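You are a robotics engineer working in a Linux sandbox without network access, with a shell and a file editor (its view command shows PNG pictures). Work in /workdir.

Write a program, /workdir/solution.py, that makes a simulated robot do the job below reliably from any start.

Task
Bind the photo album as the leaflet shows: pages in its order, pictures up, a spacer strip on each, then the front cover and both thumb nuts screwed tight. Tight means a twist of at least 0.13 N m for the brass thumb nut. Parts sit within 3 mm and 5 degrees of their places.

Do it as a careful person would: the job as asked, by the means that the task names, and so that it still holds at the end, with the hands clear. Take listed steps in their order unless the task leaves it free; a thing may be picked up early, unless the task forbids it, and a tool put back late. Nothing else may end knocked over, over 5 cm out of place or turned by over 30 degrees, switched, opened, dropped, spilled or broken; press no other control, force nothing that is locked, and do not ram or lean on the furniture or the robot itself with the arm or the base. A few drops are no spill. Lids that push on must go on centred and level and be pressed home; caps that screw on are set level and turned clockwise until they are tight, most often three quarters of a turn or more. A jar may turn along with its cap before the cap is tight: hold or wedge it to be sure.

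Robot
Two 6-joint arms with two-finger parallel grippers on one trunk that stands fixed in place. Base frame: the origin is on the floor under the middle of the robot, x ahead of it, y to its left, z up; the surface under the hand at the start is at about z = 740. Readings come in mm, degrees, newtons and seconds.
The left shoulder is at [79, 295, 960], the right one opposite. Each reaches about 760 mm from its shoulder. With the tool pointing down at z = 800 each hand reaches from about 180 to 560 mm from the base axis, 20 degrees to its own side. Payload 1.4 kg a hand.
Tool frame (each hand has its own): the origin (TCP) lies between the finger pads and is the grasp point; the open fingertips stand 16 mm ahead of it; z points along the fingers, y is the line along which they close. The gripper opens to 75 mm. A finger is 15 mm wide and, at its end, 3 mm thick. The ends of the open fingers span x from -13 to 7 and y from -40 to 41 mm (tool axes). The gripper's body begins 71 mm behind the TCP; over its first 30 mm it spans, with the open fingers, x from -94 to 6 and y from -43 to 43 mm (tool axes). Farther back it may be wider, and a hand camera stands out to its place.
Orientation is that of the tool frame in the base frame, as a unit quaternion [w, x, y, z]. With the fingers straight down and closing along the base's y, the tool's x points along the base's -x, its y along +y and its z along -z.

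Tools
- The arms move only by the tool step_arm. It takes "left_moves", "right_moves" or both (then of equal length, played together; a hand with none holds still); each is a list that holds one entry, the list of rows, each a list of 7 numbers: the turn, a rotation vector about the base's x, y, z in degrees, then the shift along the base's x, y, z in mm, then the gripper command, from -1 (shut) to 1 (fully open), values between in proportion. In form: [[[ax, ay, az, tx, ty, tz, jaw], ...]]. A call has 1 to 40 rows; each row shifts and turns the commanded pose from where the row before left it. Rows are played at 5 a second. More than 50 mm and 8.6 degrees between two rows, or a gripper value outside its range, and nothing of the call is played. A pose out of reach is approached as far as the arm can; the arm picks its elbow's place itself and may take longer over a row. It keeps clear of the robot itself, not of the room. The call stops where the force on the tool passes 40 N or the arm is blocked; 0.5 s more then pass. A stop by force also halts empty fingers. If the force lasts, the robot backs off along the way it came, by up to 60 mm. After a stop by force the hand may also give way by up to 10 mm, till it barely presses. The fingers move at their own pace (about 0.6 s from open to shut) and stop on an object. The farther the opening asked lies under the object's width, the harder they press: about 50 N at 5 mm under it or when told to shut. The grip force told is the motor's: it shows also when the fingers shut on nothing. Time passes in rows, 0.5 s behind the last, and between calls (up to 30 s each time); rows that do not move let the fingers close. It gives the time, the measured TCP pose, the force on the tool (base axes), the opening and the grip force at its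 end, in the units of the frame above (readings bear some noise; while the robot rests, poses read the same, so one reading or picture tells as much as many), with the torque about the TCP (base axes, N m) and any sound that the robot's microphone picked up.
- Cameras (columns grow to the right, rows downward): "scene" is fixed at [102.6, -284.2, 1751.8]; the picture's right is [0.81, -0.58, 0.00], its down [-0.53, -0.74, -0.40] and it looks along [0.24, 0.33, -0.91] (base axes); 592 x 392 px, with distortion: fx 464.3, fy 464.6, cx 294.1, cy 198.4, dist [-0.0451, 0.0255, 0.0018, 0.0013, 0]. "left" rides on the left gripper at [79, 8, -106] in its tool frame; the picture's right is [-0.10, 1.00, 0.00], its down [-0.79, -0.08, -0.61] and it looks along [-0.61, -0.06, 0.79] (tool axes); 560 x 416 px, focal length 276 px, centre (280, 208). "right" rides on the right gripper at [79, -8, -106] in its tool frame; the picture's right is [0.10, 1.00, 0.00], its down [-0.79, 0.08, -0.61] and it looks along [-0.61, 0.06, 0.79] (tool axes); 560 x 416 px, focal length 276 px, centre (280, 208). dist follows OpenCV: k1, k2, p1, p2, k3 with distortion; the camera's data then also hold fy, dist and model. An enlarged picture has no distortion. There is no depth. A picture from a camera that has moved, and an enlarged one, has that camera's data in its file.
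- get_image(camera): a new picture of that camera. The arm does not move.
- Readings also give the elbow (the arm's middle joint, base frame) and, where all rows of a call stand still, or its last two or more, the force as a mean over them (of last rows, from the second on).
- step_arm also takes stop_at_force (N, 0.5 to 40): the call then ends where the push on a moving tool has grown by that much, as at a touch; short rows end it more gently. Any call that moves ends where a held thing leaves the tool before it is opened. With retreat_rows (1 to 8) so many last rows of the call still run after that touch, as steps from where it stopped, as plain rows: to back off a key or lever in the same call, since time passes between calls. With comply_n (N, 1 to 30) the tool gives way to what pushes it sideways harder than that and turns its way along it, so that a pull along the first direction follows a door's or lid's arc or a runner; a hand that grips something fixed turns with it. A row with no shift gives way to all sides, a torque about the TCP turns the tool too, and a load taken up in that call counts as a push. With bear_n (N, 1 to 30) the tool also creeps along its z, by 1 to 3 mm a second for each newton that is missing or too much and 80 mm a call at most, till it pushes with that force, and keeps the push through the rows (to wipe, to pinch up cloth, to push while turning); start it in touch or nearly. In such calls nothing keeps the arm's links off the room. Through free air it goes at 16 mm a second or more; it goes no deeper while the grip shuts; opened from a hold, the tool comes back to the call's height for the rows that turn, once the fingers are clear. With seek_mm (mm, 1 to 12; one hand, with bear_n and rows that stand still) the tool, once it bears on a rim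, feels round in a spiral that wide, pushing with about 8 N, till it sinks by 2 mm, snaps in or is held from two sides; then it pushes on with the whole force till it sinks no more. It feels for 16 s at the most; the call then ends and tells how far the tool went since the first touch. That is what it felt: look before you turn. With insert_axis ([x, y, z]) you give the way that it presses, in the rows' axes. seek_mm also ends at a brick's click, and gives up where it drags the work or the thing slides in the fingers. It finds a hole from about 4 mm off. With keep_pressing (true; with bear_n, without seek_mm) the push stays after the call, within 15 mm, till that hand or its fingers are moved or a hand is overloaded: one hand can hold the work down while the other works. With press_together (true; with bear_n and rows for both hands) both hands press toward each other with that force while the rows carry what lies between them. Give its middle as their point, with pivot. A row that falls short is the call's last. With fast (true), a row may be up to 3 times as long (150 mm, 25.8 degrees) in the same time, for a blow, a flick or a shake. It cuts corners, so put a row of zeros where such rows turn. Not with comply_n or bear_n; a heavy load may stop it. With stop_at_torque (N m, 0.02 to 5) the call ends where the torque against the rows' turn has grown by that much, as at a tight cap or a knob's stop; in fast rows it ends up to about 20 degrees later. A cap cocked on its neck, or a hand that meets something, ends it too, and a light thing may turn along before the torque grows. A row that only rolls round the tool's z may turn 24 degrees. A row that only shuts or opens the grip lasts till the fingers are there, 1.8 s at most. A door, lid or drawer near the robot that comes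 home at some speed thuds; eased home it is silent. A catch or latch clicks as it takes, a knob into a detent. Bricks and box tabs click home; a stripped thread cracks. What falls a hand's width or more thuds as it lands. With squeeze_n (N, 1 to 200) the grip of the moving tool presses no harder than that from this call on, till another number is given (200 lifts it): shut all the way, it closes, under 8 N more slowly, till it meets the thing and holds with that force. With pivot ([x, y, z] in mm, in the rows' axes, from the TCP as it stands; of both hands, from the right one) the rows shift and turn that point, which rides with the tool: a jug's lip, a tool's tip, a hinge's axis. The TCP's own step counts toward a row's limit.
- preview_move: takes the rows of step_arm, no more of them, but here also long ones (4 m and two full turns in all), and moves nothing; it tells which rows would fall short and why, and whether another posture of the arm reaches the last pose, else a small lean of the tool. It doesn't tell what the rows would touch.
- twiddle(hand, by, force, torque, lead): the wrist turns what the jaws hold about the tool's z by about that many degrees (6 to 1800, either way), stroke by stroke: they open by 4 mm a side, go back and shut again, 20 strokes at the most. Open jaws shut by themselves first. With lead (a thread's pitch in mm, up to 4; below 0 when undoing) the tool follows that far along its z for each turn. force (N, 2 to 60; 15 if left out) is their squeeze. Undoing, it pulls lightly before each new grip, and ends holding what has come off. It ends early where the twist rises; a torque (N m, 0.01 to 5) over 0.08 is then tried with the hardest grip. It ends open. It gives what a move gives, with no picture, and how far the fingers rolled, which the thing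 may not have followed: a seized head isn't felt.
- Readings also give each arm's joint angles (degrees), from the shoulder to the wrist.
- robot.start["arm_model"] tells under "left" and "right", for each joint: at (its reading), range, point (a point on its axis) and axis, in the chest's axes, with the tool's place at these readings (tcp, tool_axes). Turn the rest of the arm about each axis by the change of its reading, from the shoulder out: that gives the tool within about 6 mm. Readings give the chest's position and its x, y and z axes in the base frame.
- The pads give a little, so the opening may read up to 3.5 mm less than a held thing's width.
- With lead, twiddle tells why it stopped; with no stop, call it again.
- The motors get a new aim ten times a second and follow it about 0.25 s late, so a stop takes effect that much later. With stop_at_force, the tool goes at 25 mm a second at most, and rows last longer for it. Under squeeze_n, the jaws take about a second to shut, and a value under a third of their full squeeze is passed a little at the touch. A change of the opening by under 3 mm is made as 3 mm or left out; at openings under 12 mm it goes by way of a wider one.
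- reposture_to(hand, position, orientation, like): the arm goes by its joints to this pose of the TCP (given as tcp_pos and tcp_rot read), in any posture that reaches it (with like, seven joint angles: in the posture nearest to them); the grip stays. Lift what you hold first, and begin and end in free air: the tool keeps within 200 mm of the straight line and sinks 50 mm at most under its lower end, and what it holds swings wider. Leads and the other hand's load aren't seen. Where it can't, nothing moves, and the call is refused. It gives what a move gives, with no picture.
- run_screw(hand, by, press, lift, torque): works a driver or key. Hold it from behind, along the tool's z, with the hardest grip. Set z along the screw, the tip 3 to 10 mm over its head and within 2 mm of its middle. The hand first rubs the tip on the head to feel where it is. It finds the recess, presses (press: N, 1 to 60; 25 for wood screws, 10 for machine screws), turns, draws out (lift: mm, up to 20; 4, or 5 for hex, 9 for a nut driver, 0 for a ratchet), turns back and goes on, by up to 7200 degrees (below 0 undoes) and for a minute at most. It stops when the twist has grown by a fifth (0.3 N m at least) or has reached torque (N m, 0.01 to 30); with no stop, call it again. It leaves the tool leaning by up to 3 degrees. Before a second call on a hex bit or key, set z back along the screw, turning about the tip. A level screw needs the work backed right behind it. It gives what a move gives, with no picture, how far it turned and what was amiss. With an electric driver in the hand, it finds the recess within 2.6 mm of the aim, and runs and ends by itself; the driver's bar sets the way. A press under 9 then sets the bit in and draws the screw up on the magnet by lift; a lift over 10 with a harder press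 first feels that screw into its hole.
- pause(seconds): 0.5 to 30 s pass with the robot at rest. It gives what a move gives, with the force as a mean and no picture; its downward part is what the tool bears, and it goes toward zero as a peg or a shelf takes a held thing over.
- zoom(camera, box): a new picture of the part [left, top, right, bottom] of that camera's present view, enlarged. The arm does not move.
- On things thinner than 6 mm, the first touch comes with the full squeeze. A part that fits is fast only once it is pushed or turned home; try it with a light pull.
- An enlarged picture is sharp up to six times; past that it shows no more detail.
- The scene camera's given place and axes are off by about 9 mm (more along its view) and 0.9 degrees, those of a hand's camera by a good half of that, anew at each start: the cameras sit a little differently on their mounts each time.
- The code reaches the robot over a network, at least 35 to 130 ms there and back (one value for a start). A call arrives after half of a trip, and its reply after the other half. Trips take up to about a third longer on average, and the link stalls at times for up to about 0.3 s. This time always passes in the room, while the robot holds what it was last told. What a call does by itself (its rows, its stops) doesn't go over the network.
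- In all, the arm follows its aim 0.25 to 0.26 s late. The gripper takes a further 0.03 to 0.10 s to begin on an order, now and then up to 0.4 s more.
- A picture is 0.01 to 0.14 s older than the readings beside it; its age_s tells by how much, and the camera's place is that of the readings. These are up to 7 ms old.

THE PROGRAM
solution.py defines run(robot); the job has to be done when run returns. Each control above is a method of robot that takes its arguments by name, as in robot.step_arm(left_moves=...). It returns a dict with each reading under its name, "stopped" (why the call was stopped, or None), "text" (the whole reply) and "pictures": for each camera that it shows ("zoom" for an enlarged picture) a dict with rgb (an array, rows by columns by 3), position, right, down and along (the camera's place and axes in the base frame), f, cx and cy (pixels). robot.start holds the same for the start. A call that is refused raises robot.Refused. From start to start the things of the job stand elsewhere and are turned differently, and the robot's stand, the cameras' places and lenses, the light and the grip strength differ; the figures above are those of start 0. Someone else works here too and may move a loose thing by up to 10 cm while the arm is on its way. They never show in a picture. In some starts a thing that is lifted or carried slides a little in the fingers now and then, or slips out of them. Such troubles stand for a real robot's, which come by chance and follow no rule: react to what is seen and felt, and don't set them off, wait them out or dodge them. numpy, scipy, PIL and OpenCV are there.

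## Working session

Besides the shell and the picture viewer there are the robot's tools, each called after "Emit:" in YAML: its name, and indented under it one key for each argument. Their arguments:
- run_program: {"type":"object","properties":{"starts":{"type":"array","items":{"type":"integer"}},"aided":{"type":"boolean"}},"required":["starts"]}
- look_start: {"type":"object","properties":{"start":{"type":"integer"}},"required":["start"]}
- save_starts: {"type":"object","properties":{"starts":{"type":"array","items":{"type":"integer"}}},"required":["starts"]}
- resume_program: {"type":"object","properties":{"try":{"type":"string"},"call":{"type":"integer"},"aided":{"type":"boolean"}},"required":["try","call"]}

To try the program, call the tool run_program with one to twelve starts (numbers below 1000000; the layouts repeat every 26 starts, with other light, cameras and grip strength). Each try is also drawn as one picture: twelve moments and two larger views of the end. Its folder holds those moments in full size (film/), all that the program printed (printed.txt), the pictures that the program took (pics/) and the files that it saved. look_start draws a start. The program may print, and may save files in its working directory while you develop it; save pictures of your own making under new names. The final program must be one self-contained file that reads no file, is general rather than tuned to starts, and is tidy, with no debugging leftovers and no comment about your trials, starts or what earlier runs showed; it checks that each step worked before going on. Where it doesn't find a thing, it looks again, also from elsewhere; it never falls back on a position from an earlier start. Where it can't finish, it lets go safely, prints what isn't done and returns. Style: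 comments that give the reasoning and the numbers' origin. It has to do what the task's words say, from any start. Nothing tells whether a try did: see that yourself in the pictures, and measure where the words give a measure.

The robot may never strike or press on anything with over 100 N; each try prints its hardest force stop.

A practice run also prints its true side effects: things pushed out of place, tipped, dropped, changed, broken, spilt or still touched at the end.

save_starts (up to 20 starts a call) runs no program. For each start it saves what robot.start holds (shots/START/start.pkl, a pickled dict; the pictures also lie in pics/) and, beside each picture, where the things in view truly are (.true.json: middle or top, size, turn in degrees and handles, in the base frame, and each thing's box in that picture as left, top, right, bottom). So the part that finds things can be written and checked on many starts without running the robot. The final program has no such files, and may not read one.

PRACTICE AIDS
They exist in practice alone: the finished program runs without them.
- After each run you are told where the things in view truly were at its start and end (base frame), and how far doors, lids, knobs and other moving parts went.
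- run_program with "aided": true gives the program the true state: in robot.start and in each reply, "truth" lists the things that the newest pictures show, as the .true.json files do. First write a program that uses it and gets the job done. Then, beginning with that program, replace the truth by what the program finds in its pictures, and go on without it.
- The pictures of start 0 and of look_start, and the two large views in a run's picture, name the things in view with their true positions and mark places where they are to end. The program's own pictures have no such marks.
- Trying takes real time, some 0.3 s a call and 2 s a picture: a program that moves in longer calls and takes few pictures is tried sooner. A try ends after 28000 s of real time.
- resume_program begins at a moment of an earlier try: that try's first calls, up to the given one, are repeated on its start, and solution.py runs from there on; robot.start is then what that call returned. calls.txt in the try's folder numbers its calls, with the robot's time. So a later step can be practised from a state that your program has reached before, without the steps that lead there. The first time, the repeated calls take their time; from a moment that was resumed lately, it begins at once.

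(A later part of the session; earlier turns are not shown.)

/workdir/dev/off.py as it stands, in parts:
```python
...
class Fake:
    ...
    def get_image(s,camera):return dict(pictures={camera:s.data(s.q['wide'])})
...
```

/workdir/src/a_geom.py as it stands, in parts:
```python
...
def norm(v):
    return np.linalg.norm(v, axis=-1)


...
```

Emit:
run_program:
  starts: [137,139,140,141,142,143,144,146,147,150,153,155]

```text
start 137: the program ran to its end; ended at 1680 s after 708 calls; force stops 0; side effects: none; picture: runs/047_start137/film.png
truly, at the start (base frame, mm): pink album page middle [580.0, -265.0, 826.0], turned 90.0 degrees; brown spacer strip middle [555.0, 250.0, 760.0], turned -90.0 degrees; yellow album page middle [430.0, -196.0, 826.0], turned 90.0 degrees; brown spacer strip middle [555.0, 190.0, 760.0], turned -90.0 degrees; green album page middle [580.0, -335.0, 826.0], turned 90.0 degrees; brown spacer strip middle [555.0, 130.0, 760.0], turned -90.0 degrees; orange album page middle [580.0, -195.0, 826.0], turned 90.0 degrees; brown spacer strip middle [420.0, 255.0, 760.0], turned -90.0 degrees; purple album page middle [430.0, -266.0, 826.0], turned 90.0 degrees; brown spacer strip middle [420.0, 200.0, 760.0], turned -90.0 degrees; album front cover middle [430.0, -340.0, 826.0], turned -50.0 degrees; brass thumb nut middle [406.0, 115.0, 752.0], turned -75.0 degrees; brass thumb nut middle [405.0, 75.0, 752.0], turned 90.0 degrees; album back cover middle [535.0, -5.0, 802.0], turned -90.0 degrees; bookbinding project board middle [505.0, -50.0, 762.0], turned -90.0 degrees
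truly, at the end (base frame, mm): pink album page middle [534.0, -4.0, 787.0], turned -91.0 degrees; brown spacer strip middle [536.0, 60.0, 807.0], turned -90.0 degrees; yellow album page middle [535.0, -4.0, 792.0], turned -90.0 degrees; brown spacer strip middle [536.0, 59.0, 802.0], turned -91.0 degrees; green album page middle [535.0, -4.0, 797.0], turned -90.0 degrees; brown spacer strip middle [535.0, 60.0, 798.0], turned -90.0 degrees; orange album page middle [534.0, -5.0, 801.0], turned -91.0 degrees; brown spacer strip middle [535.0, 60.0, 788.0], turned -91.0 degrees; purple album page middle [535.0, -4.0, 806.0], turned -90.0 degrees; brown spacer strip middle [535.0, 60.0, 793.0], turned -90.0 degrees; album front cover middle [535.0, -4.0, 810.0], turned -90.0 degrees; brass thumb nut middle [502.0, 59.0, 817.0], turned -145.0 degrees; brass thumb nut middle [569.0, 59.0, 817.0], turned 14.0 degrees
A thumb nut is down on the cover and takes a twist of 0.30 N m.
A thumb nut is down on the cover and takes a twist of 0.21 N m.
A thumb nut is down on the cover and takes a twist of 0.31 N m.
The album is bound.

start 139: the program ran to its end; ended at 1355 s after 548 calls; force stops 0; side effects: none; picture: runs/047_start139/film.png
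truly, at the start (base frame, mm): pink album page middle [480.0, -216.0, 826.0], turned 90.0 degrees; brown spacer strip middle [455.0, 300.0, 760.0], turned -90.0 degrees; yellow album page middle [330.0, -146.0, 826.0], turned 90.0 degrees; brown spacer strip middle [455.0, 240.0, 760.0], turned -90.0 degrees; green album page middle [480.0, -286.0, 826.0], turned 90.0 degrees; brown spacer strip middle [455.0, 180.0, 760.0], turned -90.0 degrees; orange album page middle [480.0, -146.0, 826.0], turned 90.0 degrees; brown spacer strip middle [320.0, 305.0, 760.0], turned -90.0 degrees; purple album page middle [330.0, -216.0, 826.0], turned 90.0 degrees; brown spacer strip middle [320.0, 250.0, 760.0], turned -90.0 degrees; album front cover middle [330.0, -290.0, 826.0], turned -51.0 degrees; brass thumb nut middle [296.0, 196.0, 752.0], turned -143.0 degrees; brass thumb nut middle [305.0, 125.0, 752.0], turned 90.0 degrees; keepsake box middle [415.0, -735.0, 755.0], turned -90.0 degrees; folded red t-shirt middle [450.0, -737.0, 775.0], turned -89.0 degrees; folded green t-shirt middle [458.0, -736.0, 754.0], turned -91.0 degrees
truly, at the end (base frame, mm): pink album page middle [434.0, 44.0, 787.0], turned -91.0 degrees; brown spacer strip middle [436.0, 108.0, 798.0], turned -91.0 degrees; yellow album page middle [434.0, 44.0, 792.0], turned -91.0 degrees; brown spacer strip middle [436.0, 108.0, 807.0], turned -91.0 degrees; green album page middle [434.0, 44.0, 797.0], turned -91.0 degrees; brown spacer strip middle [436.0, 108.0, 802.0], turned -91.0 degrees; orange album page middle [435.0, 44.0, 801.0], turned -91.0 degrees; brown spacer strip middle [436.0, 108.0, 788.0], turned -91.0 degrees; purple album page middle [435.0, 44.0, 806.0], turned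 -91.0 degrees; brown spacer strip middle [436.0, 108.0, 793.0], turned -91.0 degrees; album front cover middle [434.0, 44.0, 810.0], turned -91.0 degrees; brass thumb nut middle [402.0, 109.0, 817.0], turned 177.0 degrees; brass thumb nut middle [469.0, 108.0, 817.0], turned 17.0 degrees; folded red t-shirt middle [450.0, -737.0, 775.0], turned -89.0 degrees; keepsake box middle [415.0, -735.0, 755.0], turned -90.0 degrees; folded green t-shirt middle [458.0, -736.0, 754.0], turned -91.0 degrees
A thumb nut is down on the cover and takes a twist of 0.31 N m.
A thumb nut is down on the cover and takes a twist of 0.27 N m.
A thumb nut is down on the cover and takes a twist of 0.26 N m.
The album is bound.

start 140: the program ran to its end; ended at 1659 s after 669 calls; force stops 0; side effects: none; picture: runs/047_start140/film.png
truly, at the start (base frame, mm): pink album page middle [580.0, -215.0, 826.0], turned 90.0 degrees; brown spacer strip middle [555.0, 300.0, 760.0], turned -90.0 degrees; yellow album page middle [430.0, -146.0, 826.0], turned 90.0 degrees; brown spacer strip middle [555.0, 240.0, 760.0], turned -90.0 degrees; green album page middle [580.0, -285.0, 826.0], turned 90.0 degrees; brown spacer strip middle [555.0, 180.0, 760.0], turned -90.0 degrees; orange album page middle [580.0, -145.0, 826.0], turned 90.0 degrees; brown spacer strip middle [420.0, 305.0, 760.0], turned -90.0 degrees; purple album page middle [430.0, -216.0, 826.0], turned 90.0 degrees; brown spacer strip middle [420.0, 250.0, 760.0], turned -90.0 degrees; album front cover middle [430.0, -290.0, 826.0], turned -50.0 degrees; brass thumb nut middle [405.0, 185.0, 752.0], turned 90.0 degrees; brass thumb nut middle [405.0, 125.0, 752.0], turned 90.0 degrees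; keepsake box middle [515.0, -735.0, 755.0], turned -90.0 degrees
truly, at the end (base frame, mm): pink album page middle [534.0, 45.0, 787.0], turned -91.0 degrees; brown spacer strip middle [535.0, 109.0, 798.0], turned -91.0 degrees; yellow album page middle [535.0, 46.0, 792.0], turned -91.0 degrees; brown spacer strip middle [536.0, 109.0, 807.0], turned -91.0 degrees; green album page middle [534.0, 46.0, 797.0], turned -91.0 degrees; brown spacer strip middle [535.0, 110.0, 802.0], turned -91.0 degrees; orange album page middle [533.0, 45.0, 801.0], turned -91.0 degrees; brown spacer strip middle [535.0, 109.0, 788.0], turned -91.0 degrees; purple album page middle [534.0, 45.0, 806.0], turned -91.0 degrees; brown spacer strip middle [536.0, 109.0, 793.0], turned -91.0 degrees; album front cover middle [535.0, 45.0, 810.0], turned -91.0 degrees; brass thumb nut middle [503.0, 110.0, 817.0], turned 31.0 degrees; brass thumb nut middle [569.0, 109.0, 817.0], turned 19.0 degrees
Looking again, as the spacer strip has left the fingers.
A thumb nut is down on the cover and takes a twist of 0.27 N m.
A thumb nut is down on the cover and takes a twist of 0.27 N m.
A thumb nut is down on the cover and takes a twist of 0.28 N m.
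The album is bound.

start 141: the program ran to its end; ended at 1398 s after 592 calls; force stops 0; side effects: none; picture: runs/047_start141/film.png
truly, at the start (base frame, mm): pink album page middle [480.0, -215.0, 826.0], turned 90.0 degrees; brown spacer strip middle [455.0, 300.0, 760.0], turned -90.0 degrees; yellow album page middle [330.0, -146.0, 826.0], turned 90.0 degrees; brown spacer strip middle [455.0, 240.0, 760.0], turned -90.0 degrees; green album page middle [480.0, -285.0, 826.0], turned 90.0 degrees; brown spacer strip middle [455.0, 180.0, 760.0], turned -90.0 degrees; orange album page middle [480.0, -145.0, 826.0], turned 90.0 degrees; brown spacer strip middle [320.0, 305.0, 760.0], turned -90.0 degrees; purple album page middle [330.0, -216.0, 826.0], turned 90.0 degrees; brown spacer strip middle [320.0, 250.0, 760.0], turned -90.0 degrees; album front cover middle [330.0, -290.0, 826.0], turned -50.0 degrees; brass thumb nut middle [305.0, 185.0, 752.0], turned 90.0 degrees; brass thumb nut middle [305.0, 125.0, 752.0], turned 90.0 degrees; album back cover middle [435.0, 45.0, 802.0], turned -90.0 degrees; bookbinding project board middle [405.0, 0.0, 762.0], turned -90.0 degrees; keepsake box middle [415.0, -735.0, 755.0], turned -90.0 degrees
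truly, at the end (base frame, mm): pink album page middle [435.0, 46.0, 787.0], turned -90.0 degrees; brown spacer strip middle [436.0, 110.0, 798.0], turned -91.0 degrees; yellow album page middle [435.0, 46.0, 792.0], turned -91.0 degrees; brown spacer strip middle [436.0, 110.0, 807.0], turned -91.0 degrees; green album page middle [435.0, 46.0, 797.0], turned -91.0 degrees; brown spacer strip middle [436.0, 109.0, 802.0], turned -91.0 degrees; orange album page middle [435.0, 45.0, 801.0], turned -91.0 degrees; brown spacer strip middle [435.0, 109.0, 788.0], turned -90.0 degrees; purple album page middle [434.0, 46.0, 806.0], turned -91.0 degrees; brown spacer strip middle [436.0, 110.0, 793.0], turned -91.0 degrees; album front cover middle [435.0, 46.0, 810.0], turned -91.0 degrees; brass thumb nut middle [403.0, 110.0, 817.0], turned 40.0 degrees; brass thumb nut middle [469.0, 109.0, 817.0], turned 31.0 degrees; folded red t-shirt middle [451.0, -737.0, 775.0], turned -89.0 degrees; keepsake box middle [415.0, -735.0, 755.0], turned -90.0 degrees; folded green t-shirt middle [458.0, -736.0, 754.0], turned -91.0 degrees
A thumb nut is down on the cover and takes a twist of 0.23 N m.
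A thumb nut is down on the cover and takes a twist of 0.25 N m.
A thumb nut is down on the cover and takes a twist of 0.23 N m.
The album is bound.

start 142: the program ran to its end; ended at 1454 s after 622 calls; force stops 0; side effects: none; picture: runs/047_start142/film.png
truly, at the start (base frame, mm): pink album page middle [530.0, -215.0, 826.0], turned 90.0 degrees; brown spacer strip middle [505.0, 300.0, 760.0], turned -90.0 degrees; yellow album page middle [380.0, -146.0, 826.0], turned 90.0 degrees; brown spacer strip middle [505.0, 240.0, 760.0], turned -90.0 degrees; green album page middle [530.0, -285.0, 826.0], turned 90.0 degrees; brown spacer strip middle [505.0, 180.0, 760.0], turned -90.0 degrees; orange album page middle [530.0, -145.0, 826.0], turned 90.0 degrees; brown spacer strip middle [370.0, 305.0, 760.0], turned -90.0 degrees; purple album page middle [380.0, -216.0, 826.0], turned 90.0 degrees; brown spacer strip middle [370.0, 250.0, 760.0], turned -90.0 degrees; album front cover middle [380.0, -290.0, 826.0], turned -50.0 degrees; brass thumb nut middle [355.0, 185.0, 752.0], turned 90.0 degrees; brass thumb nut middle [355.0, 125.0, 752.0], turned 90.0 degrees; keepsake box middle [465.0, -735.0, 755.0], turned -90.0 degrees; folded red t-shirt middle [501.0, -737.0, 775.0], turned -89.0 degrees; folded green t-shirt middle [508.0, -736.0, 754.0], turned -91.0 degrees
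truly, at the end (base frame, mm): pink album page middle [485.0, 45.0, 787.0], turned -90.0 degrees; brown spacer strip middle [486.0, 109.0, 807.0], turned -91.0 degrees; yellow album page middle [485.0, 46.0, 792.0], turned -91.0 degrees; brown spacer strip middle [486.0, 110.0, 802.0], turned -91.0 degrees; green album page middle [484.0, 46.0, 797.0], turned -91.0 degrees; brown spacer strip middle [485.0, 108.0, 798.0], turned -91.0 degrees; orange album page middle [484.0, 46.0, 801.0], turned -91.0 degrees; brown spacer strip middle [485.0, 109.0, 788.0], turned -90.0 degrees; purple album page middle [485.0, 44.0, 806.0], turned -90.0 degrees; brown spacer strip middle [486.0, 108.0, 793.0], turned -90.0 degrees; album front cover middle [485.0, 46.0, 810.0], turned -91.0 degrees; brass thumb nut middle [519.0, 109.0, 817.0], turned 25.0 degrees; brass thumb nut middle [453.0, 110.0, 817.0], turned 36.0 degrees; keepsake box middle [465.0, -735.0, 755.0], turned -90.0 degrees; folded red t-shirt middle [501.0, -737.0, 775.0], turned -89.0 degrees
A thumb nut is down on the cover and takes a twist of 0.32 N m.
A thumb nut is down on the cover and takes a twist of 0.28 N m.
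A thumb nut is down on the cover and takes a twist of 0.27 N m.
The album is bound.

start 143: the program ran to its end; ended at 317 s after 153 calls; force stops 0; side effects: none; picture: runs/047_start143/film.png
truly, at the start (base frame, mm): pink album page middle [530.0, -266.0, 826.0], turned 90.0 degrees; brown spacer strip middle [505.0, 250.0, 760.0], turned -90.0 degrees; yellow album page middle [380.0, -196.0, 826.0], turned 90.0 degrees; brown spacer strip middle [505.0, 190.0, 760.0], turned -90.0 degrees; green album page middle [530.0, -336.0, 826.0], turned 90.0 degrees; brown spacer strip middle [505.0, 130.0, 760.0], turned -90.0 degrees; orange album page middle [530.0, -196.0, 826.0], turned 90.0 degrees; brown spacer strip middle [370.0, 255.0, 760.0], turned -90.0 degrees; purple album page middle [380.0, -266.0, 826.0], turned 90.0 degrees; brown spacer strip middle [370.0, 200.0, 760.0], turned -90.0 degrees; album front cover middle [380.0, -340.0, 826.0], turned -50.0 degrees; brass thumb nut middle [355.0, 135.0, 752.0], turned 90.0 degrees; brass thumb nut middle [355.0, 75.0, 752.0], turned 90.0 degrees
truly, at the end (base frame, mm): pink album page middle [484.0, -5.0, 787.0], turned -90.0 degrees; brown spacer strip middle [505.0, 250.0, 760.0], turned -90.0 degrees; yellow album page middle [423.0, -153.0, 797.0], turned -81.0 degrees; brown spacer strip middle [505.0, 190.0, 760.0], turned -90.0 degrees; green album page middle [530.0, -336.0, 826.0], turned 90.0 degrees; brown spacer strip middle [505.0, 130.0, 760.0], turned -90.0 degrees; orange album page middle [530.0, -202.0, 826.0], turned -90.0 degrees; brown spacer strip middle [484.0, 59.0, 788.0], turned -90.0 degrees; purple album page middle [380.0, -266.0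, 826.0], turned 90.0 degrees; brown spacer strip middle [370.0, 200.0, 760.0], turned -90.0 degrees; album front cover middle [380.0, -340.0, 826.0], turned -23.0 degrees; brass thumb nut middle [355.0, 135.0, 752.0], turned 90.0 degrees; brass thumb nut middle [355.0, 75.0, 752.0], turned 90.0 degrees
Looking again, as the yellow page has left the fingers.
Trying again, as the yellow page is not to be seen in its rack.
Trying again, as the yellow page is not to be seen in its rack.
Looking again, as the yellow page is not between the fingers.
Trying again, as the yellow page is not to be seen in its rack.
Looking again, as the yellow page is not between the fingers.
Stopped, as the yellow page gets lost again and again. Not done: the yellow page, its spacer strip, the green page, its spacer strip, the orange page, its spacer strip, the purple page, its spacer strip, the front cover, the farther thumb nut, the nearer thumb nut, trying the first nut again.

start 144: the program ran to its end; ended at 1665 s after 669 calls; force stops 0; side effects: none; picture: runs/047_start144/film.png
truly, at the start (base frame, mm): pink album page middle [580.0, -215.0, 826.0], turned 90.0 degrees; brown spacer strip middle [555.0, 300.0, 760.0], turned -90.0 degrees; yellow album page middle [430.0, -146.0, 826.0], turned 90.0 degrees; brown spacer strip middle [555.0, 240.0, 760.0], turned -90.0 degrees; green album page middle [580.0, -285.0, 826.0], turned 90.0 degrees; brown spacer strip middle [555.0, 180.0, 760.0], turned -90.0 degrees; orange album page middle [580.0, -145.0, 826.0], turned 90.0 degrees; brown spacer strip middle [420.0, 305.0, 760.0], turned -90.0 degrees; purple album page middle [430.0, -216.0, 826.0], turned 90.0 degrees; brown spacer strip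 middle [420.0, 250.0, 760.0], turned -90.0 degrees; album front cover middle [430.0, -290.0, 826.0], turned -52.0 degrees; brass thumb nut middle [405.0, 185.0, 752.0], turned 90.0 degrees; brass thumb nut middle [391.0, 124.0, 752.0], turned 68.0 degrees; keepsake box middle [515.0, -735.0, 755.0], turned -90.0 degrees
truly, at the end (base frame, mm): pink album page middle [534.0, 45.0, 787.0], turned -91.0 degrees; brown spacer strip middle [536.0, 110.0, 802.0], turned -91.0 degrees; yellow album page middle [535.0, 45.0, 792.0], turned -91.0 degrees; brown spacer strip middle [536.0, 109.0, 807.0], turned -91.0 degrees; green album page middle [535.0, 44.0, 797.0], turned -91.0 degrees; brown spacer strip middle [535.0, 110.0, 798.0], turned -91.0 degrees; orange album page middle [536.0, 45.0, 801.0], turned -90.0 degrees; brown spacer strip middle [537.0, 109.0, 788.0], turned -91.0 degrees; purple album page middle [535.0, 45.0, 806.0], turned -91.0 degrees; brown spacer strip middle [535.0, 109.0, 793.0], turned -91.0 degrees; album front cover middle [534.0, 45.0, 810.0], turned -91.0 degrees; brass thumb nut middle [569.0, 109.0, 817.0], turned 20.0 degrees; brass thumb nut middle [503.0, 109.0, 817.0], turned 7.0 degrees
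A thumb nut is down on the cover and takes a twist of 0.32 N m.
A thumb nut is down on the cover and takes a twist of 0.33 N m.
A thumb nut is down on the cover and takes a twist of 0.26 N m.
The album is bound.

start 146: the program ran to its end; ended at 1492 s after 620 calls; force stops 0; side effects: none; picture: runs/047_start146/film.png
truly, at the start (base frame, mm): pink album page middle [530.0, -166.0, 826.0], turned 90.0 degrees; brown spacer strip middle [505.0, 350.0, 760.0], turned -90.0 degrees; yellow album page middle [380.0, -96.0, 826.0], turned 90.0 degrees; brown spacer strip middle [505.0, 290.0, 760.0], turned -90.0 degrees; green album page middle [530.0, -236.0, 826.0], turned 90.0 degrees; brown spacer strip middle [505.0, 230.0, 760.0], turned -90.0 degrees; orange album page middle [530.0, -96.0, 826.0], turned 90.0 degrees; brown spacer strip middle [370.0, 355.0, 760.0], turned -90.0 degrees; purple album page middle [380.0, -166.0, 826.0], turned 90.0 degrees; brown spacer strip middle [370.0, 300.0, 760.0], turned -90.0 degrees; album front cover middle [380.0, -240.0, 826.0], turned -53.0 degrees; brass thumb nut middle [338.0, 250.0, 752.0], turned 2.0 degrees; brass thumb nut middle [345.0, 158.0, 752.0], turned 4.0 degrees; album back cover middle [485.0, 95.0, 802.0], turned -90.0 degrees; bookbinding project board middle [455.0, 50.0, 762.0], turned -90.0 degrees; keepsake box middle [465.0, -685.0, 755.0], turned -90.0 degrees
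truly, at the end (base frame, mm): pink album page middle [484.0, 94.0, 787.0], turned -91.0 degrees; brown spacer strip middle [486.0, 158.0, 807.0], turned -90.0 degrees; yellow album page middle [485.0, 94.0, 792.0], turned -91.0 degrees; brown spacer strip middle [485.0, 158.0, 788.0], turned -91.0 degrees; green album page middle [485.0, 95.0, 797.0], turned -91.0 degrees; brown spacer strip middle [485.0, 158.0, 793.0], turned -91.0 degrees; orange album page middle [484.0, 95.0, 801.0], turned -91.0 degrees; brown spacer strip middle [485.0, 159.0, 802.0], turned -91.0 degrees; purple album page middle [485.0, 94.0, 806.0], turned -91.0 degrees; brown spacer strip middle [486.0, 158.0, 798.0], turned -91.0 degrees; album front cover middle [486.0, 94.0, 810.0], turned -90.0 degrees; brass thumb nut middle [453.0, 159.0, 817.0], turned -39.0 degrees; brass thumb nut middle [519.0, 158.0, 817.0], turned -49.0 degrees; keepsake box middle [465.0, -685.0, 755.0], turned -90.0 degrees; folded red t-shirt middle [500.0, -687.0, 775.0], turned -89.0 degrees; folded green t-shirt middle [508.0, -686.0, 754.0], turned -91.0 degrees
A thumb nut is down on the cover and takes a twist of 0.32 N m.
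A thumb nut is down on the cover and takes a twist of 0.37 N m.
A thumb nut is down on the cover and takes a twist of 0.32 N m.
The album is bound.

start 147: the program ran to its end; ended at 1511 s after 626 calls; force stops 0; side effects: none; picture: runs/047_start147/film.png
truly, at the start (base frame, mm): pink album page middle [530.0, -265.0, 826.0], turned 90.0 degrees; brown spacer strip middle [505.0, 250.0, 760.0], turned -90.0 degrees; yellow album page middle [380.0, -196.0, 826.0], turned 90.0 degrees; brown spacer strip middle [505.0, 190.0, 760.0], turned -90.0 degrees; green album page middle [530.0, -335.0, 826.0], turned 90.0 degrees; brown spacer strip middle [505.0, 130.0, 760.0], turned -90.0 degrees; orange album page middle [530.0, -195.0, 826.0], turned 90.0 degrees; brown spacer strip middle [370.0, 255.0, 760.0], turned -90.0 degrees; purple album page middle [380.0, -266.0, 826.0], turned 90.0 degrees; brown spacer strip middle [370.0, 200.0, 760.0], turned -90.0 degrees; album front cover middle [380.0, -340.0, 826.0], turned -50.0 degrees; brass thumb nut middle [355.0, 135.0, 752.0], turned 90.0 degrees; brass thumb nut middle [355.0, 75.0, 752.0], turned 90.0 degrees
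truly, at the end (base frame, mm): pink album page middle [484.0, -5.0, 787.0], turned -91.0 degrees; brown spacer strip middle [485.0, 59.0, 807.0], turned -90.0 degrees; yellow album page middle [485.0, -4.0, 792.0], turned -91.0 degrees; brown spacer strip middle [485.0, 60.0, 802.0], turned -91.0 degrees; green album page middle [485.0, -5.0, 797.0], turned -90.0 degrees; brown spacer strip middle [486.0, 59.0, 798.0], turned -90.0 degrees; orange album page middle [484.0, -4.0, 801.0], turned -91.0 degrees; brown spacer strip middle [485.0, 59.0, 788.0], turned -91.0 degrees; purple album page middle [485.0, -5.0, 806.0], turned -90.0 degrees; brown spacer strip middle [485.0, 59.0, 793.0], turned -91.0 degrees; album front cover middle [484.0, -5.0, 810.0], turned -90.0 degrees; brass thumb nut middle [453.0, 59.0, 817.0], turned 18.0 degrees; brass thumb nut middle [519.0, 59.0, 817.0], turned 22.0 degrees
A thumb nut is down on the cover and takes a twist of 0.22 N m.
A thumb nut is down on the cover and takes a twist of 0.34 N m.
A thumb nut is down on the cover and takes a twist of 0.23 N m.
The album is bound.

start 150: the program ran to its end; ended at 1479 s after 608 calls; force stops 0; side effects: none; picture: runs/047_start150/film.png
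truly, at the start (base frame, mm): pink album page middle [530.0, -216.0, 826.0], turned 90.0 degrees; brown spacer strip middle [505.0, 300.0, 760.0], turned -90.0 degrees; yellow album page middle [380.0, -146.0, 826.0], turned 90.0 degrees; brown spacer strip middle [505.0, 240.0, 760.0], turned -90.0 degrees; green album page middle [530.0, -286.0, 826.0], turned 90.0 degrees; brown spacer strip middle [505.0, 180.0, 760.0], turned -90.0 degrees; orange album page middle [530.0, -146.0, 826.0], turned 90.0 degrees; brown spacer strip middle [370.0, 305.0, 760.0], turned -90.0 degrees; purple album page middle [380.0, -216.0, 826.0], turned 90.0 degrees; brown spacer strip middle [370.0, 250.0, 760.0], turned -90.0 degrees; album front cover middle [380.0, -290.0, 826.0], turned -51.0 degrees; brass thumb nut middle [342.0, 204.0, 752.0], turned -93.0 degrees; brass thumb nut middle [355.0, 125.0, 752.0], turned 90.0 degrees; album back cover middle [485.0, 45.0, 802.0], turned -90.0 degrees; bookbinding project board middle [455.0, 0.0, 762.0], turned -90.0 degrees; keepsake box middle [465.0, -735.0, 755.0], turned -90.0 degrees
truly, at the end (base frame, mm): pink album page middle [484.0, 45.0, 787.0], turned -91.0 degrees; brown spacer strip middle [486.0, 110.0, 798.0], turned -91.0 degrees; yellow album page middle [484.0, 45.0, 792.0], turned -91.0 degrees; brown spacer strip middle [486.0, 109.0, 807.0], turned -91.0 degrees; green album page middle [485.0, 46.0, 797.0], turned -91.0 degrees; brown spacer strip middle [486.0, 109.0, 802.0], turned -91.0 degrees; orange album page middle [485.0, 44.0, 801.0], turned -91.0 degrees; brown spacer strip middle [486.0, 109.0, 788.0], turned -91.0 degrees; purple album page middle [485.0, 45.0, 806.0], turned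 -91.0 degrees; brown spacer strip middle [486.0, 108.0, 793.0], turned -91.0 degrees; album front cover middle [484.0, 45.0, 810.0], turned -91.0 degrees; brass thumb nut middle [518.0, 109.0, 817.0], turned -161.0 degrees; brass thumb nut middle [453.0, 110.0, 817.0], turned 29.0 degrees
A thumb nut is down on the cover and takes a twist of 0.23 N m.
A thumb nut is down on the cover and takes a twist of 0.33 N m.
A thumb nut is down on the cover and takes a twist of 0.29 N m.
The album is bound.

start 153: the program ran to its end; ended at 1425 s after 576 calls; force stops 0; side effects: none; picture: runs/047_start153/film.png
truly, at the start (base frame, mm): pink album page middle [480.0, -166.0, 826.0], turned 90.0 degrees; brown spacer strip middle [455.0, 350.0, 760.0], turned -90.0 degrees; yellow album page middle [330.0, -96.0, 826.0], turned 90.0 degrees; brown spacer strip middle [455.0, 290.0, 760.0], turned -90.0 degrees; green album page middle [480.0, -236.0, 826.0], turned 90.0 degrees; brown spacer strip middle [455.0, 230.0, 760.0], turned -90.0 degrees; orange album page middle [480.0, -96.0, 826.0], turned 90.0 degrees; brown spacer strip middle [320.0, 355.0, 760.0], turned -90.0 degrees; purple album page middle [330.0, -166.0, 826.0], turned 90.0 degrees; brown spacer strip middle [320.0, 300.0, 760.0], turned -90.0 degrees; album front cover middle [330.0, -240.0, 826.0], turned -51.0 degrees; brass thumb nut middle [292.0, 236.0, 752.0], turned -144.0 degrees; brass thumb nut middle [305.0, 175.0, 752.0], turned 90.0 degrees; folded red t-shirt middle [450.0, -687.0, 775.0], turned -89.0 degrees; keepsake box middle [415.0, -685.0, 755.0], turned -90.0 degrees; folded green t-shirt middle [458.0, -686.0, 754.0], turned -91.0 degrees
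truly, at the end (base frame, mm): pink album page middle [434.0, 94.0, 787.0], turned -91.0 degrees; brown spacer strip middle [436.0, 158.0, 802.0], turned -91.0 degrees; yellow album page middle [434.0, 95.0, 792.0], turned -91.0 degrees; brown spacer strip middle [436.0, 159.0, 807.0], turned -91.0 degrees; green album page middle [435.0, 95.0, 797.0], turned -91.0 degrees; brown spacer strip middle [436.0, 159.0, 798.0], turned -91.0 degrees; orange album page middle [435.0, 94.0, 801.0], turned -91.0 degrees; brown spacer strip middle [436.0, 158.0, 788.0], turned -91.0 degrees; purple album page middle [434.0, 94.0, 806.0], turned -91.0 degrees; brown spacer strip middle [435.0, 158.0, 793.0], turned -91.0 degrees; album front cover middle [435.0, 95.0, 810.0], turned -91.0 degrees; brass thumb nut middle [402.0, 159.0, 817.0], turned 177.0 degrees; brass thumb nut middle [469.0, 158.0, 817.0], turned 50.0 degrees; folded red t-shirt middle [450.0, -687.0, 775.0], turned -89.0 degrees; keepsake box middle [415.0, -685.0, 755.0], turned -90.0 degrees; folded green t-shirt middle [458.0, -686.0, 754.0], turned -91.0 degrees
Looking again, as the yellow page has left the fingers.
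A thumb nut is down on the cover and takes a twist of 0.34 N m.
Looking again, as the thumb nut is no longer where it was.
A thumb nut is down on the cover and takes a twist of 0.26 N m.
A thumb nut is down on the cover and takes a twist of 0.23 N m.
The album is bound.

start 155: the program ran to its end; ended at 1612 s after 662 calls; force stops 0; side effects: none; picture: runs/047_start155/film.png
truly, at the start (base frame, mm): pink album page middle [580.0, -166.0, 826.0], turned 90.0 degrees; brown spacer strip middle [555.0, 350.0, 760.0], turned -90.0 degrees; yellow album page middle [430.0, -96.0, 826.0], turned 90.0 degrees; brown spacer strip middle [555.0, 290.0, 760.0], turned -90.0 degrees; green album page middle [580.0, -236.0, 826.0], turned 90.0 degrees; brown spacer strip middle [555.0, 230.0, 760.0], turned -90.0 degrees; orange album page middle [580.0, -96.0, 826.0], turned 90.0 degrees; brown spacer strip middle [420.0, 355.0, 760.0], turned -90.0 degrees; purple album page middle [430.0, -166.0, 826.0], turned 90.0 degrees; brown spacer strip middle [420.0, 300.0, 760.0], turned -90.0 degrees; album front cover middle [430.0, -240.0, 826.0], turned -50.0 degrees; brass thumb nut middle [405.0, 235.0, 752.0], turned 90.0 degrees; brass thumb nut middle [405.0, 175.0, 752.0], turned 90.0 degrees; album back cover middle [535.0, 95.0, 802.0], turned -90.0 degrees; bookbinding project board middle [505.0, 50.0, 762.0], turned -90.0 degrees; keepsake box middle [515.0, -685.0, 755.0], turned -90.0 degrees
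truly, at the end (base frame, mm): pink album page middle [535.0, 95.0, 787.0], turned -91.0 degrees; brown spacer strip middle [536.0, 158.0, 807.0], turned -91.0 degrees; yellow album page middle [535.0, 95.0, 792.0], turned -91.0 degrees; brown spacer strip middle [535.0, 159.0, 788.0], turned -90.0 degrees; green album page middle [535.0, 95.0, 797.0], turned -91.0 degrees; brown spacer strip middle [535.0, 159.0, 793.0], turned -91.0 degrees; orange album page middle [534.0, 95.0, 801.0], turned -91.0 degrees; brown spacer strip middle [535.0, 159.0, 802.0], turned -91.0 degrees; purple album page middle [535.0, 94.0, 806.0], turned -91.0 degrees; brown spacer strip middle [535.0, 159.0, 798.0], turned -91.0 degrees; album front cover middle [536.0, 94.0, 810.0], turned -91.0 degrees; brass thumb nut middle [569.0, 159.0, 817.0], turned 29.0 degrees; brass thumb nut middle [503.0, 159.0, 817.0], turned 33.0 degrees; keepsake box middle [515.0, -685.0, 755.0], turned -90.0 degrees; folded red t-shirt middle [550.0, -687.0, 775.0], turned -89.0 degrees
A thumb nut is down on the cover and takes a twist of 0.40 N m.
A thumb nut is down on the cover and takes a twist of 0.32 N m.
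A thumb nut is down on the cover and takes a twist of 0.37 N m.
The album is bound.
```

```bash
cd /workdir; sed -n 112,135p runs/047_start143/calls.txt | cut -c1-330; ls runs/047_start143/pics | tail -30 | tr '\n' ' '; ls runs/047_start143/film
```

```text
112 208.5 s step_arm
113 208.5 s zoom
114 208.6 s zoom
115 211.6 s step_arm
116 211.7 s zoom
117 211.8 s zoom
118 213.8 s step_arm
119 216.7 s step_arm
120 216.8 s zoom
121 224.8 s step_arm
122 224.9 s get_image
123 230.4 s step_arm
124 233.4 s step_arm
125 236.6 s step_arm
126 241.8 s step_arm
127 243.2 s step_arm
128 243.2 s get_image
129 243.7 s zoom
130 246.4 s step_arm
131 251.4 s step_arm
132 252.5 s step_arm
133 252.6 s get_image
134 257.1 s step_arm
135 261.1 s step_arm
136_zoom.json 136_zoom.png 137_zoom.json 137_zoom.png 140_zoom.json 140_zoom.png 141_zoom.json 141_zoom.png 143_zoom.json 143_zoom.png 144_zoom.json 144_zoom.png 147_zoom.json 147_zoom.png 150_right.json 150_right.png 157_left.json 157_left.png 158_zoom.json 158_zoom.png 162_right.json 162_right.png 166_right.json 166_right.png 169_right.json 169_right.png 176_right.json 176_right.png 180_right.json 180_right.png 00_0s.png
01_19s.png
02_38s.png
03_57s.png
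04_75s.png
05_92s.png
06_128s.png
07_155s.png
08_185s.png
09_225s.png
10_276s.png
11_317s.png
```

View /workdir/runs/047_start143/film.png

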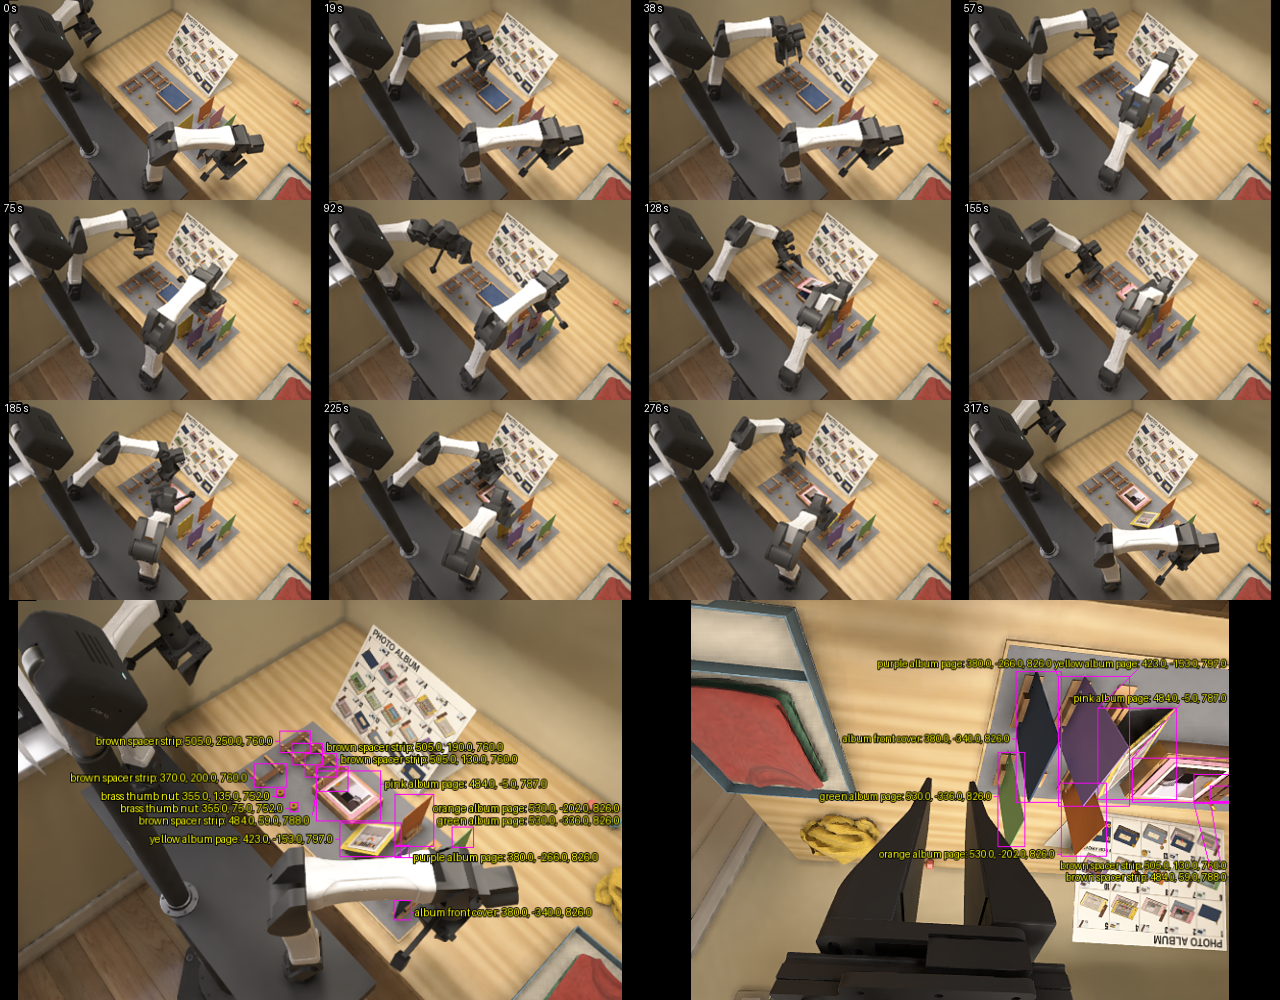

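```bash
cd /workdir; grep -l "left the fingers\|lost\b" runs/*/log.txt runs/*/printed.txt 2>/dev/null | tr '\n' ' '; echo; grep -H "left the fingers" runs/*/log.txt runs/*/printed.txt | grep -v raise | cut -c1-130; for s in 153 140; do echo $s; awk 'NR>=118&&NR<=140' runs/047_start$s/calls.txt | tr '\n' ';' | sed 's/ s / /g; s/step_arm/S/g'; echo; done
```

```text
runs/034_start36/log.txt runs/042_start82/log.txt runs/042_start83/log.txt runs/042_start88/log.txt runs/034_start36/printed.txt runs/042_start83/printed.txt runs/047_start140/printed.txt runs/047_start143/printed.txt runs/047_start153/printed.txt 
runs/042_start82/log.txt:Looking again, as the thumb nut has left the fingers.
runs/042_start83/log.txt:lib.Lost: the orange page has left the fingers
runs/042_start88/log.txt:Looking again, as the thumb nut has left the fingers.
runs/042_start88/log.txt:lib.Lost: the thumb nut has left the fingers
runs/042_start83/printed.txt:FAILED Lost('the orange page has left the fingers')
runs/047_start140/printed.txt:Looking again, as the spacer strip has left the fingers.
runs/047_start143/printed.txt:Looking again, as the yellow page has left the fingers.
runs/047_start153/printed.txt:Looking again, as the yellow page has left the fingers.
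153
118 250.9 S;119 251.0 get_image;120 251.4 zoom;121 259.1 S;122 259.2 zoom;123 259.7 zoom;124 263.8 S;125 263.9 zoom;126 267.6 S;127 267.7 zoom;128 271.4 S;129 271.6 zoom;130 276.3 S;131 276.4 zoom;132 278.3 S;133 278.4 zoom;134 280.4 S;135 280.5 zoom;136 282.5 S;137 282.6 zoom;138 285.6 S;139 289.1 S;140 289.2 zoom;
140
118 235.9 zoom;119 243.6 S;120 243.7 zoom;121 247.3 S;122 247.4 zoom;123 251.7 S;124 251.8 zoom;125 261.9 S;126 266.9 S;127 267.0 zoom;128 273.8 S;129 273.8 get_image;130 274.4 zoom;131 280.0 S;132 280.1 zoom;133 282.6 S;134 282.7 zoom;135 284.3 S;136 284.4 zoom;137 287.9 S;138 290.1 S;139 295.7 S;140 297.1 S;
```

```bash
cd /workdir; python - <<'E'
import glob,re,numpy as np
for f in sorted(glob.glob('runs/*/log.txt')):
    step=None;out=[]
    for l in open(f):
        if l.startswith('=='):step=l.split()[1]
        for m in re.findall(r'in hand \[([^\]]*)\]',l):
            try:v=np.array(m.split(),float)
            except: continue
            if len(v)==3 and v[2]>60:out.append((step,v))
    odd=[(s,v.round().tolist(),round(float(np.linalg.norm(v)))) for s,v in out if abs(np.linalg.norm(v)-123.6)>4]
    if odd:print(f[5:-8],len(out),odd)
E
```

```text
042_start88 6 [('4', [53.0, -1.0, 119.0], 130)]
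042_start99 6 [('6', [27.0, -2.0, 116.0], 119)]
046_start107 6 [('2', [48.0, -0.0, 126.0], 135)]
046_start110 6 [('6', [24.0, -1.0, 114.0], 116)]
046_start112 6 [('6', [34.0, -1.0, 124.0], 129)]
046_start119 8 [('0', [17.0, -2.0, 118.0], 119)]
046_start123 6 [('0', [15.0, -1.0, 119.0], 120), ('8', [23.0, -2.0, 117.0], 119)]
046_start126 6 [('6', [38.0, -1.0, 123.0], 129)]
```

```bash
cd /workdir; for s in 153 140; do echo $s; awk -v s=$s 'NR>=55&&NR<=(s==153?119:190){printf "%s%s%.1f ", (NR%10==0?"["NR"]":""), substr($4,1,1), $2-p} {p=$2}' runs/047_start$s/calls.txt; echo; done; grep -B3 -A3 "left the fingers" runs/042_start82/log.txt | cut -c1-200; grep -m1 -B3 -A3 "left the fingers" runs/042_start88/log.txt | cut -c1-200
cat > solution.py <<'E'
def run(robot):
    print(robot.start['text'][:900])
    r=robot.get_image(camera='scene')
    print([t for t in r['truth'] if 'yellow' in t['name']])
    robot.get_image(camera='left');robot.get_image(camera='right')
E
```

```text
153
s3.7 s3.5 s2.6 s4.4 s1.4 [60]g0.1 z0.5 s8.8 z0.1 s4.1 z0.1 s4.4 z0.2 s9.3 s3.0 [70]z0.1 s6.3 g0.1 z0.5 s4.6 z0.1 s2.6 z0.1 s1.8 z0.1 [80]s3.3 s3.0 s4.2 s1.4 g0.1 z0.5 s7.3 z0.1 z0.2 s3.6 [90]z0.2 z0.1 s3.0 z0.1 z0.1 s2.7 z0.1 z0.2 s2.2 s2.8 [100]z0.1 s8.5 g0.1 s5.2 s3.0 s2.7 s5.7 s1.4 g0.1 z0.5 [110]s8.2 s6.7 s1.2 g0.1 s5.2 s3.0 s2.7 s1.8 s1.5 g0.1 
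140
s2.6 s5.6 s1.5 g0.1 z0.5 [60]s8.9 z0.1 s4.1 z0.1 s3.7 z0.1 s3.7 z0.1 s10.6 s1.8 [70]z0.0 s7.1 g0.1 z0.4 s3.9 z0.1 s2.0 z0.1 s3.2 s2.2 [80]s5.8 s1.4 g0.1 z0.4 s7.8 z0.1 z0.1 s4.2 z0.1 z0.1 [90]s2.9 z0.1 z0.1 s2.7 z0.1 z0.1 s2.0 z0.1 z0.1 s3.1 [100]z0.1 z0.1 s3.0 z0.1 z0.1 z0.6 z0.1 s2.2 s2.8 z0.1 [110]s6.9 g0.1 s5.2 s2.8 s2.6 s5.1 s1.4 g0.1 z0.4 s7.7 [120]z0.1 s3.6 z0.1 s4.3 z0.1 s10.1 s5.0 z0.1 s6.8 g0.0 [130]z0.6 s5.6 z0.1 s2.5 z0.1 s1.6 z0.1 s3.5 s2.2 s5.6 [140]s1.4 g0.1 z0.5 s7.8 z0.1 z0.1 s4.0 z0.1 z0.1 s4.1 [150]z0.1 z0.1 s4.2 z0.0 z0.2 s4.1 z0.1 z0.1 s3.0 z0.1 [160]z0.1 s1.9 z0.1 z0.1 s2.8 z0.2 z0.2 s1.7 s2.8 z0.0 [170]s8.9 s1.7 g0.1 s4.9 s2.8 s2.6 s4.1 s1.4 g0.1 z0.5 [180]s8.9 z0.1 s3.7 z0.0 s3.8 z0.1 s3.8 z0.1 s3.8 z0.1 [190]s4.2 
Trying again, as the thumb nut does not go onto the posts.
! short ['stopped in row 8 (left hand): the held thing left the tool; the commanded pose is now the measured one']
watch [0.84 0.53 0.83] [ -0.38  63.77 785.  ] -0.36 [  20. -131.  211.]
Looking again, as the thumb nut has left the fingers.
spot thumb nut [-130.21  139.91  747.07] 0 0.95
  grip miss [-1.55  0.44  0.08]
  grip miss [ 3.02 -1.33  2.3 ]
     seen [0.52 0.76 0.7  0.64] 1.0     seen [0.79 0.76 0.72 0.66] 3.0 down [ 1.28  4.17 -2.16] [4.24] [-2.5  2.9  2.5]
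     seen [0.52 0.73 0.5  0.56] 1.0     seen [0.79 0.7  0.67 0.76] 3.0 miss [-3.84  0.19 -7.01 -0.03  0.95 -0.26]
! short ['stopped in row 4 (left hand): the held thing left the tool; the commanded pose is now the measured one']
Looking again, as the thumb nut has left the fingers.
spot thumb nut [-30.26  65.36 820.28] 0 0.58
spot thumb nut [-33.4   67.91 821.77] 0 0.49
spot thumb nut [-250.12  220.16  740.  ] 0 0.17
```

Emit:
resume_program:
  try: "047_start143"
  call: 130
  aided: true

```text
start 143: the program ran to its end; ended at 247 s after 3 calls; force stops 0; side effects: none; picture: runs/048_start143/film.png
truly, at the start (base frame, mm): pink album page middle [530.0, -266.0, 826.0], turned 90.0 degrees; brown spacer strip middle [505.0, 250.0, 760.0], turned -90.0 degrees; yellow album page middle [380.0, -196.0, 826.0], turned 90.0 degrees; brown spacer strip middle [505.0, 190.0, 760.0], turned -90.0 degrees; green album page middle [530.0, -336.0, 826.0], turned 90.0 degrees; brown spacer strip middle [505.0, 130.0, 760.0], turned -90.0 degrees; orange album page middle [530.0, -196.0, 826.0], turned 90.0 degrees; brown spacer strip middle [370.0, 255.0, 760.0], turned -90.0 degrees; purple album page middle [380.0, -266.0, 826.0], turned 90.0 degrees; brown spacer strip middle [370.0, 200.0, 760.0], turned -90.0 degrees; album front cover middle [380.0, -340.0, 826.0], turned -50.0 degrees; brass thumb nut middle [355.0, 135.0, 752.0], turned 90.0 degrees; brass thumb nut middle [355.0, 75.0, 752.0], turned 90.0 degrees
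truly, at the end (base frame, mm): pink album page middle [484.0, -5.0, 787.0], turned -90.0 degrees; brown spacer strip middle [505.0, 250.0, 760.0], turned -90.0 degrees; yellow album page middle [423.0, -153.0, 797.0], turned -81.0 degrees; brown spacer strip middle [505.0, 190.0, 760.0], turned -90.0 degrees; green album page middle [530.0, -336.0, 826.0], turned 90.0 degrees; brown spacer strip middle [505.0, 130.0, 760.0], turned -90.0 degrees; orange album page middle [530.0, -202.0, 826.0], turned -90.0 degrees; brown spacer strip middle [484.0, 59.0, 788.0], turned -90.0 degrees; purple album page middle [380.0, -266.0, 826.0], turned 90.0 degrees; brown spacer strip middle [370.0, 200.0, 760.0], turned -90.0 degrees; album front cover middle [380.0, -340.0, 826.0], turned -23.0 degrees; brass thumb nut middle [355.0, 135.0, 752.0], turned 90.0 degrees; brass thumb nut middle [355.0, 75.0, 752.0], turned 90.0 degrees; album back cover middle [485.0, -5.0, 802.0], turned -90.0 degrees; bookbinding project board middle [455.0, -50.0, 762.0], turned -90.0 degrees; photo album leaflet middle [762.0, 71.0, 873.0], turned -96.0 degrees
time: 246.4
left_tcp_pos: [517.8, 148.8, 895.1]
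left_tcp_rot: [-0.237, -0.599, 0.744, -0.18]
left_force: [-1.1, 0.9, -1.1]
left_torque: [0.0, -0.01, 0.02]
left_opening: 74.7
left_gripper_force: 0.2
left_joint angles: [2.8, 59.2, 0.0, 48.0, 80.4, 56.1, 78.1]
left_elbow: [305.9, 288.1, 1095.1]
right_tcp_pos: [421.2, -125.2, 949.3]
right_tcp_rot: [0.403, 0.087, 0.882, 0.227]
right_force: [-0.2, -0.8, 2.6]
right_torque: [-0.03, 0.02, 0.01]
right_opening: 0.0
right_gripper_force: 38.5
right_joint angles: [21.6, -5.2, 0.0, 133.8, -3.7, 88.2, 33.8]
right_elbow: [56.9, -301.0, 1222.9]
right joints allow a turn about the tool's z of: [80.0, -160.0]
chest position: [0.1, 0.0, 959.9]
chest axes: [[1.0, 0.0, 0.0], [0.0, 1.0, 0.0], [0.0, 0.0, 1.0]]
stopped in row 6 (right hand): the held thing left the tool; the commanded pose is now the measured one
[{'name': 'yellow album page', 'centre': [423.0, -153.0, 797.0], 'size': [150.0, 106.0, 5.0], 'yaw': -81.0, 'tilt': 40, 'foot_top_z': [747.0, 848.0]}]
```

```bash
cd /workdir; cp sol_047.py solution.py; ls runs/047_start141/pics/*zoom.png | tail -50 | head -24 | tr '\n' ' '; ls runs/048_start143/pics; cat mont.py
```

```text
runs/047_start141/pics/390_zoom.png runs/047_start141/pics/392_zoom.png runs/047_start141/pics/393_zoom.png runs/047_start141/pics/396_zoom.png runs/047_start141/pics/397_zoom.png runs/047_start141/pics/399_zoom.png runs/047_start141/pics/400_zoom.png runs/047_start141/pics/402_zoom.png runs/047_start141/pics/403_zoom.png runs/047_start141/pics/405_zoom.png runs/047_start141/pics/406_zoom.png runs/047_start141/pics/408_zoom.png runs/047_start141/pics/409_zoom.png runs/047_start141/pics/412_zoom.png runs/047_start141/pics/422_zoom.png runs/047_start141/pics/424_zoom.png runs/047_start141/pics/426_zoom.png runs/047_start141/pics/428_zoom.png runs/047_start141/pics/430_zoom.png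 runs/047_start141/pics/432_zoom.png runs/047_start141/pics/435_zoom.png runs/047_start141/pics/438_zoom.png runs/047_start141/pics/440_zoom.png runs/047_start141/pics/446_zoom.png 161_scene.json
161_scene.png
162_left.json
162_left.png
163_right.json
163_right.png
import sys
from PIL import Image, ImageDraw
# usage: mont.py out cols scale files...
out,cols,sc=sys.argv[1],int(sys.argv[2]),float(sys.argv[3])
ims=[Image.open(f).convert('RGB') for f in sys.argv[4:]]
ims=[i.resize((int(i.width*sc),int(i.height*sc)),Image.LANCZOS) for i in ims]
w=max(i.width for i in ims);h=max(i.height for i in ims)
rows=(len(ims)+cols-1)//cols
M=Image.new('RGB',(w*cols,h*rows))
for k,(i,f) in enumerate(zip(ims,sys.argv[4:])):
    ImageDraw.Draw(i).text((2,2),f.split('/')[-1],fill=(0,255,0))
    M.paste(i,(k%cols*w,k//cols*h))
M.save(out)
```

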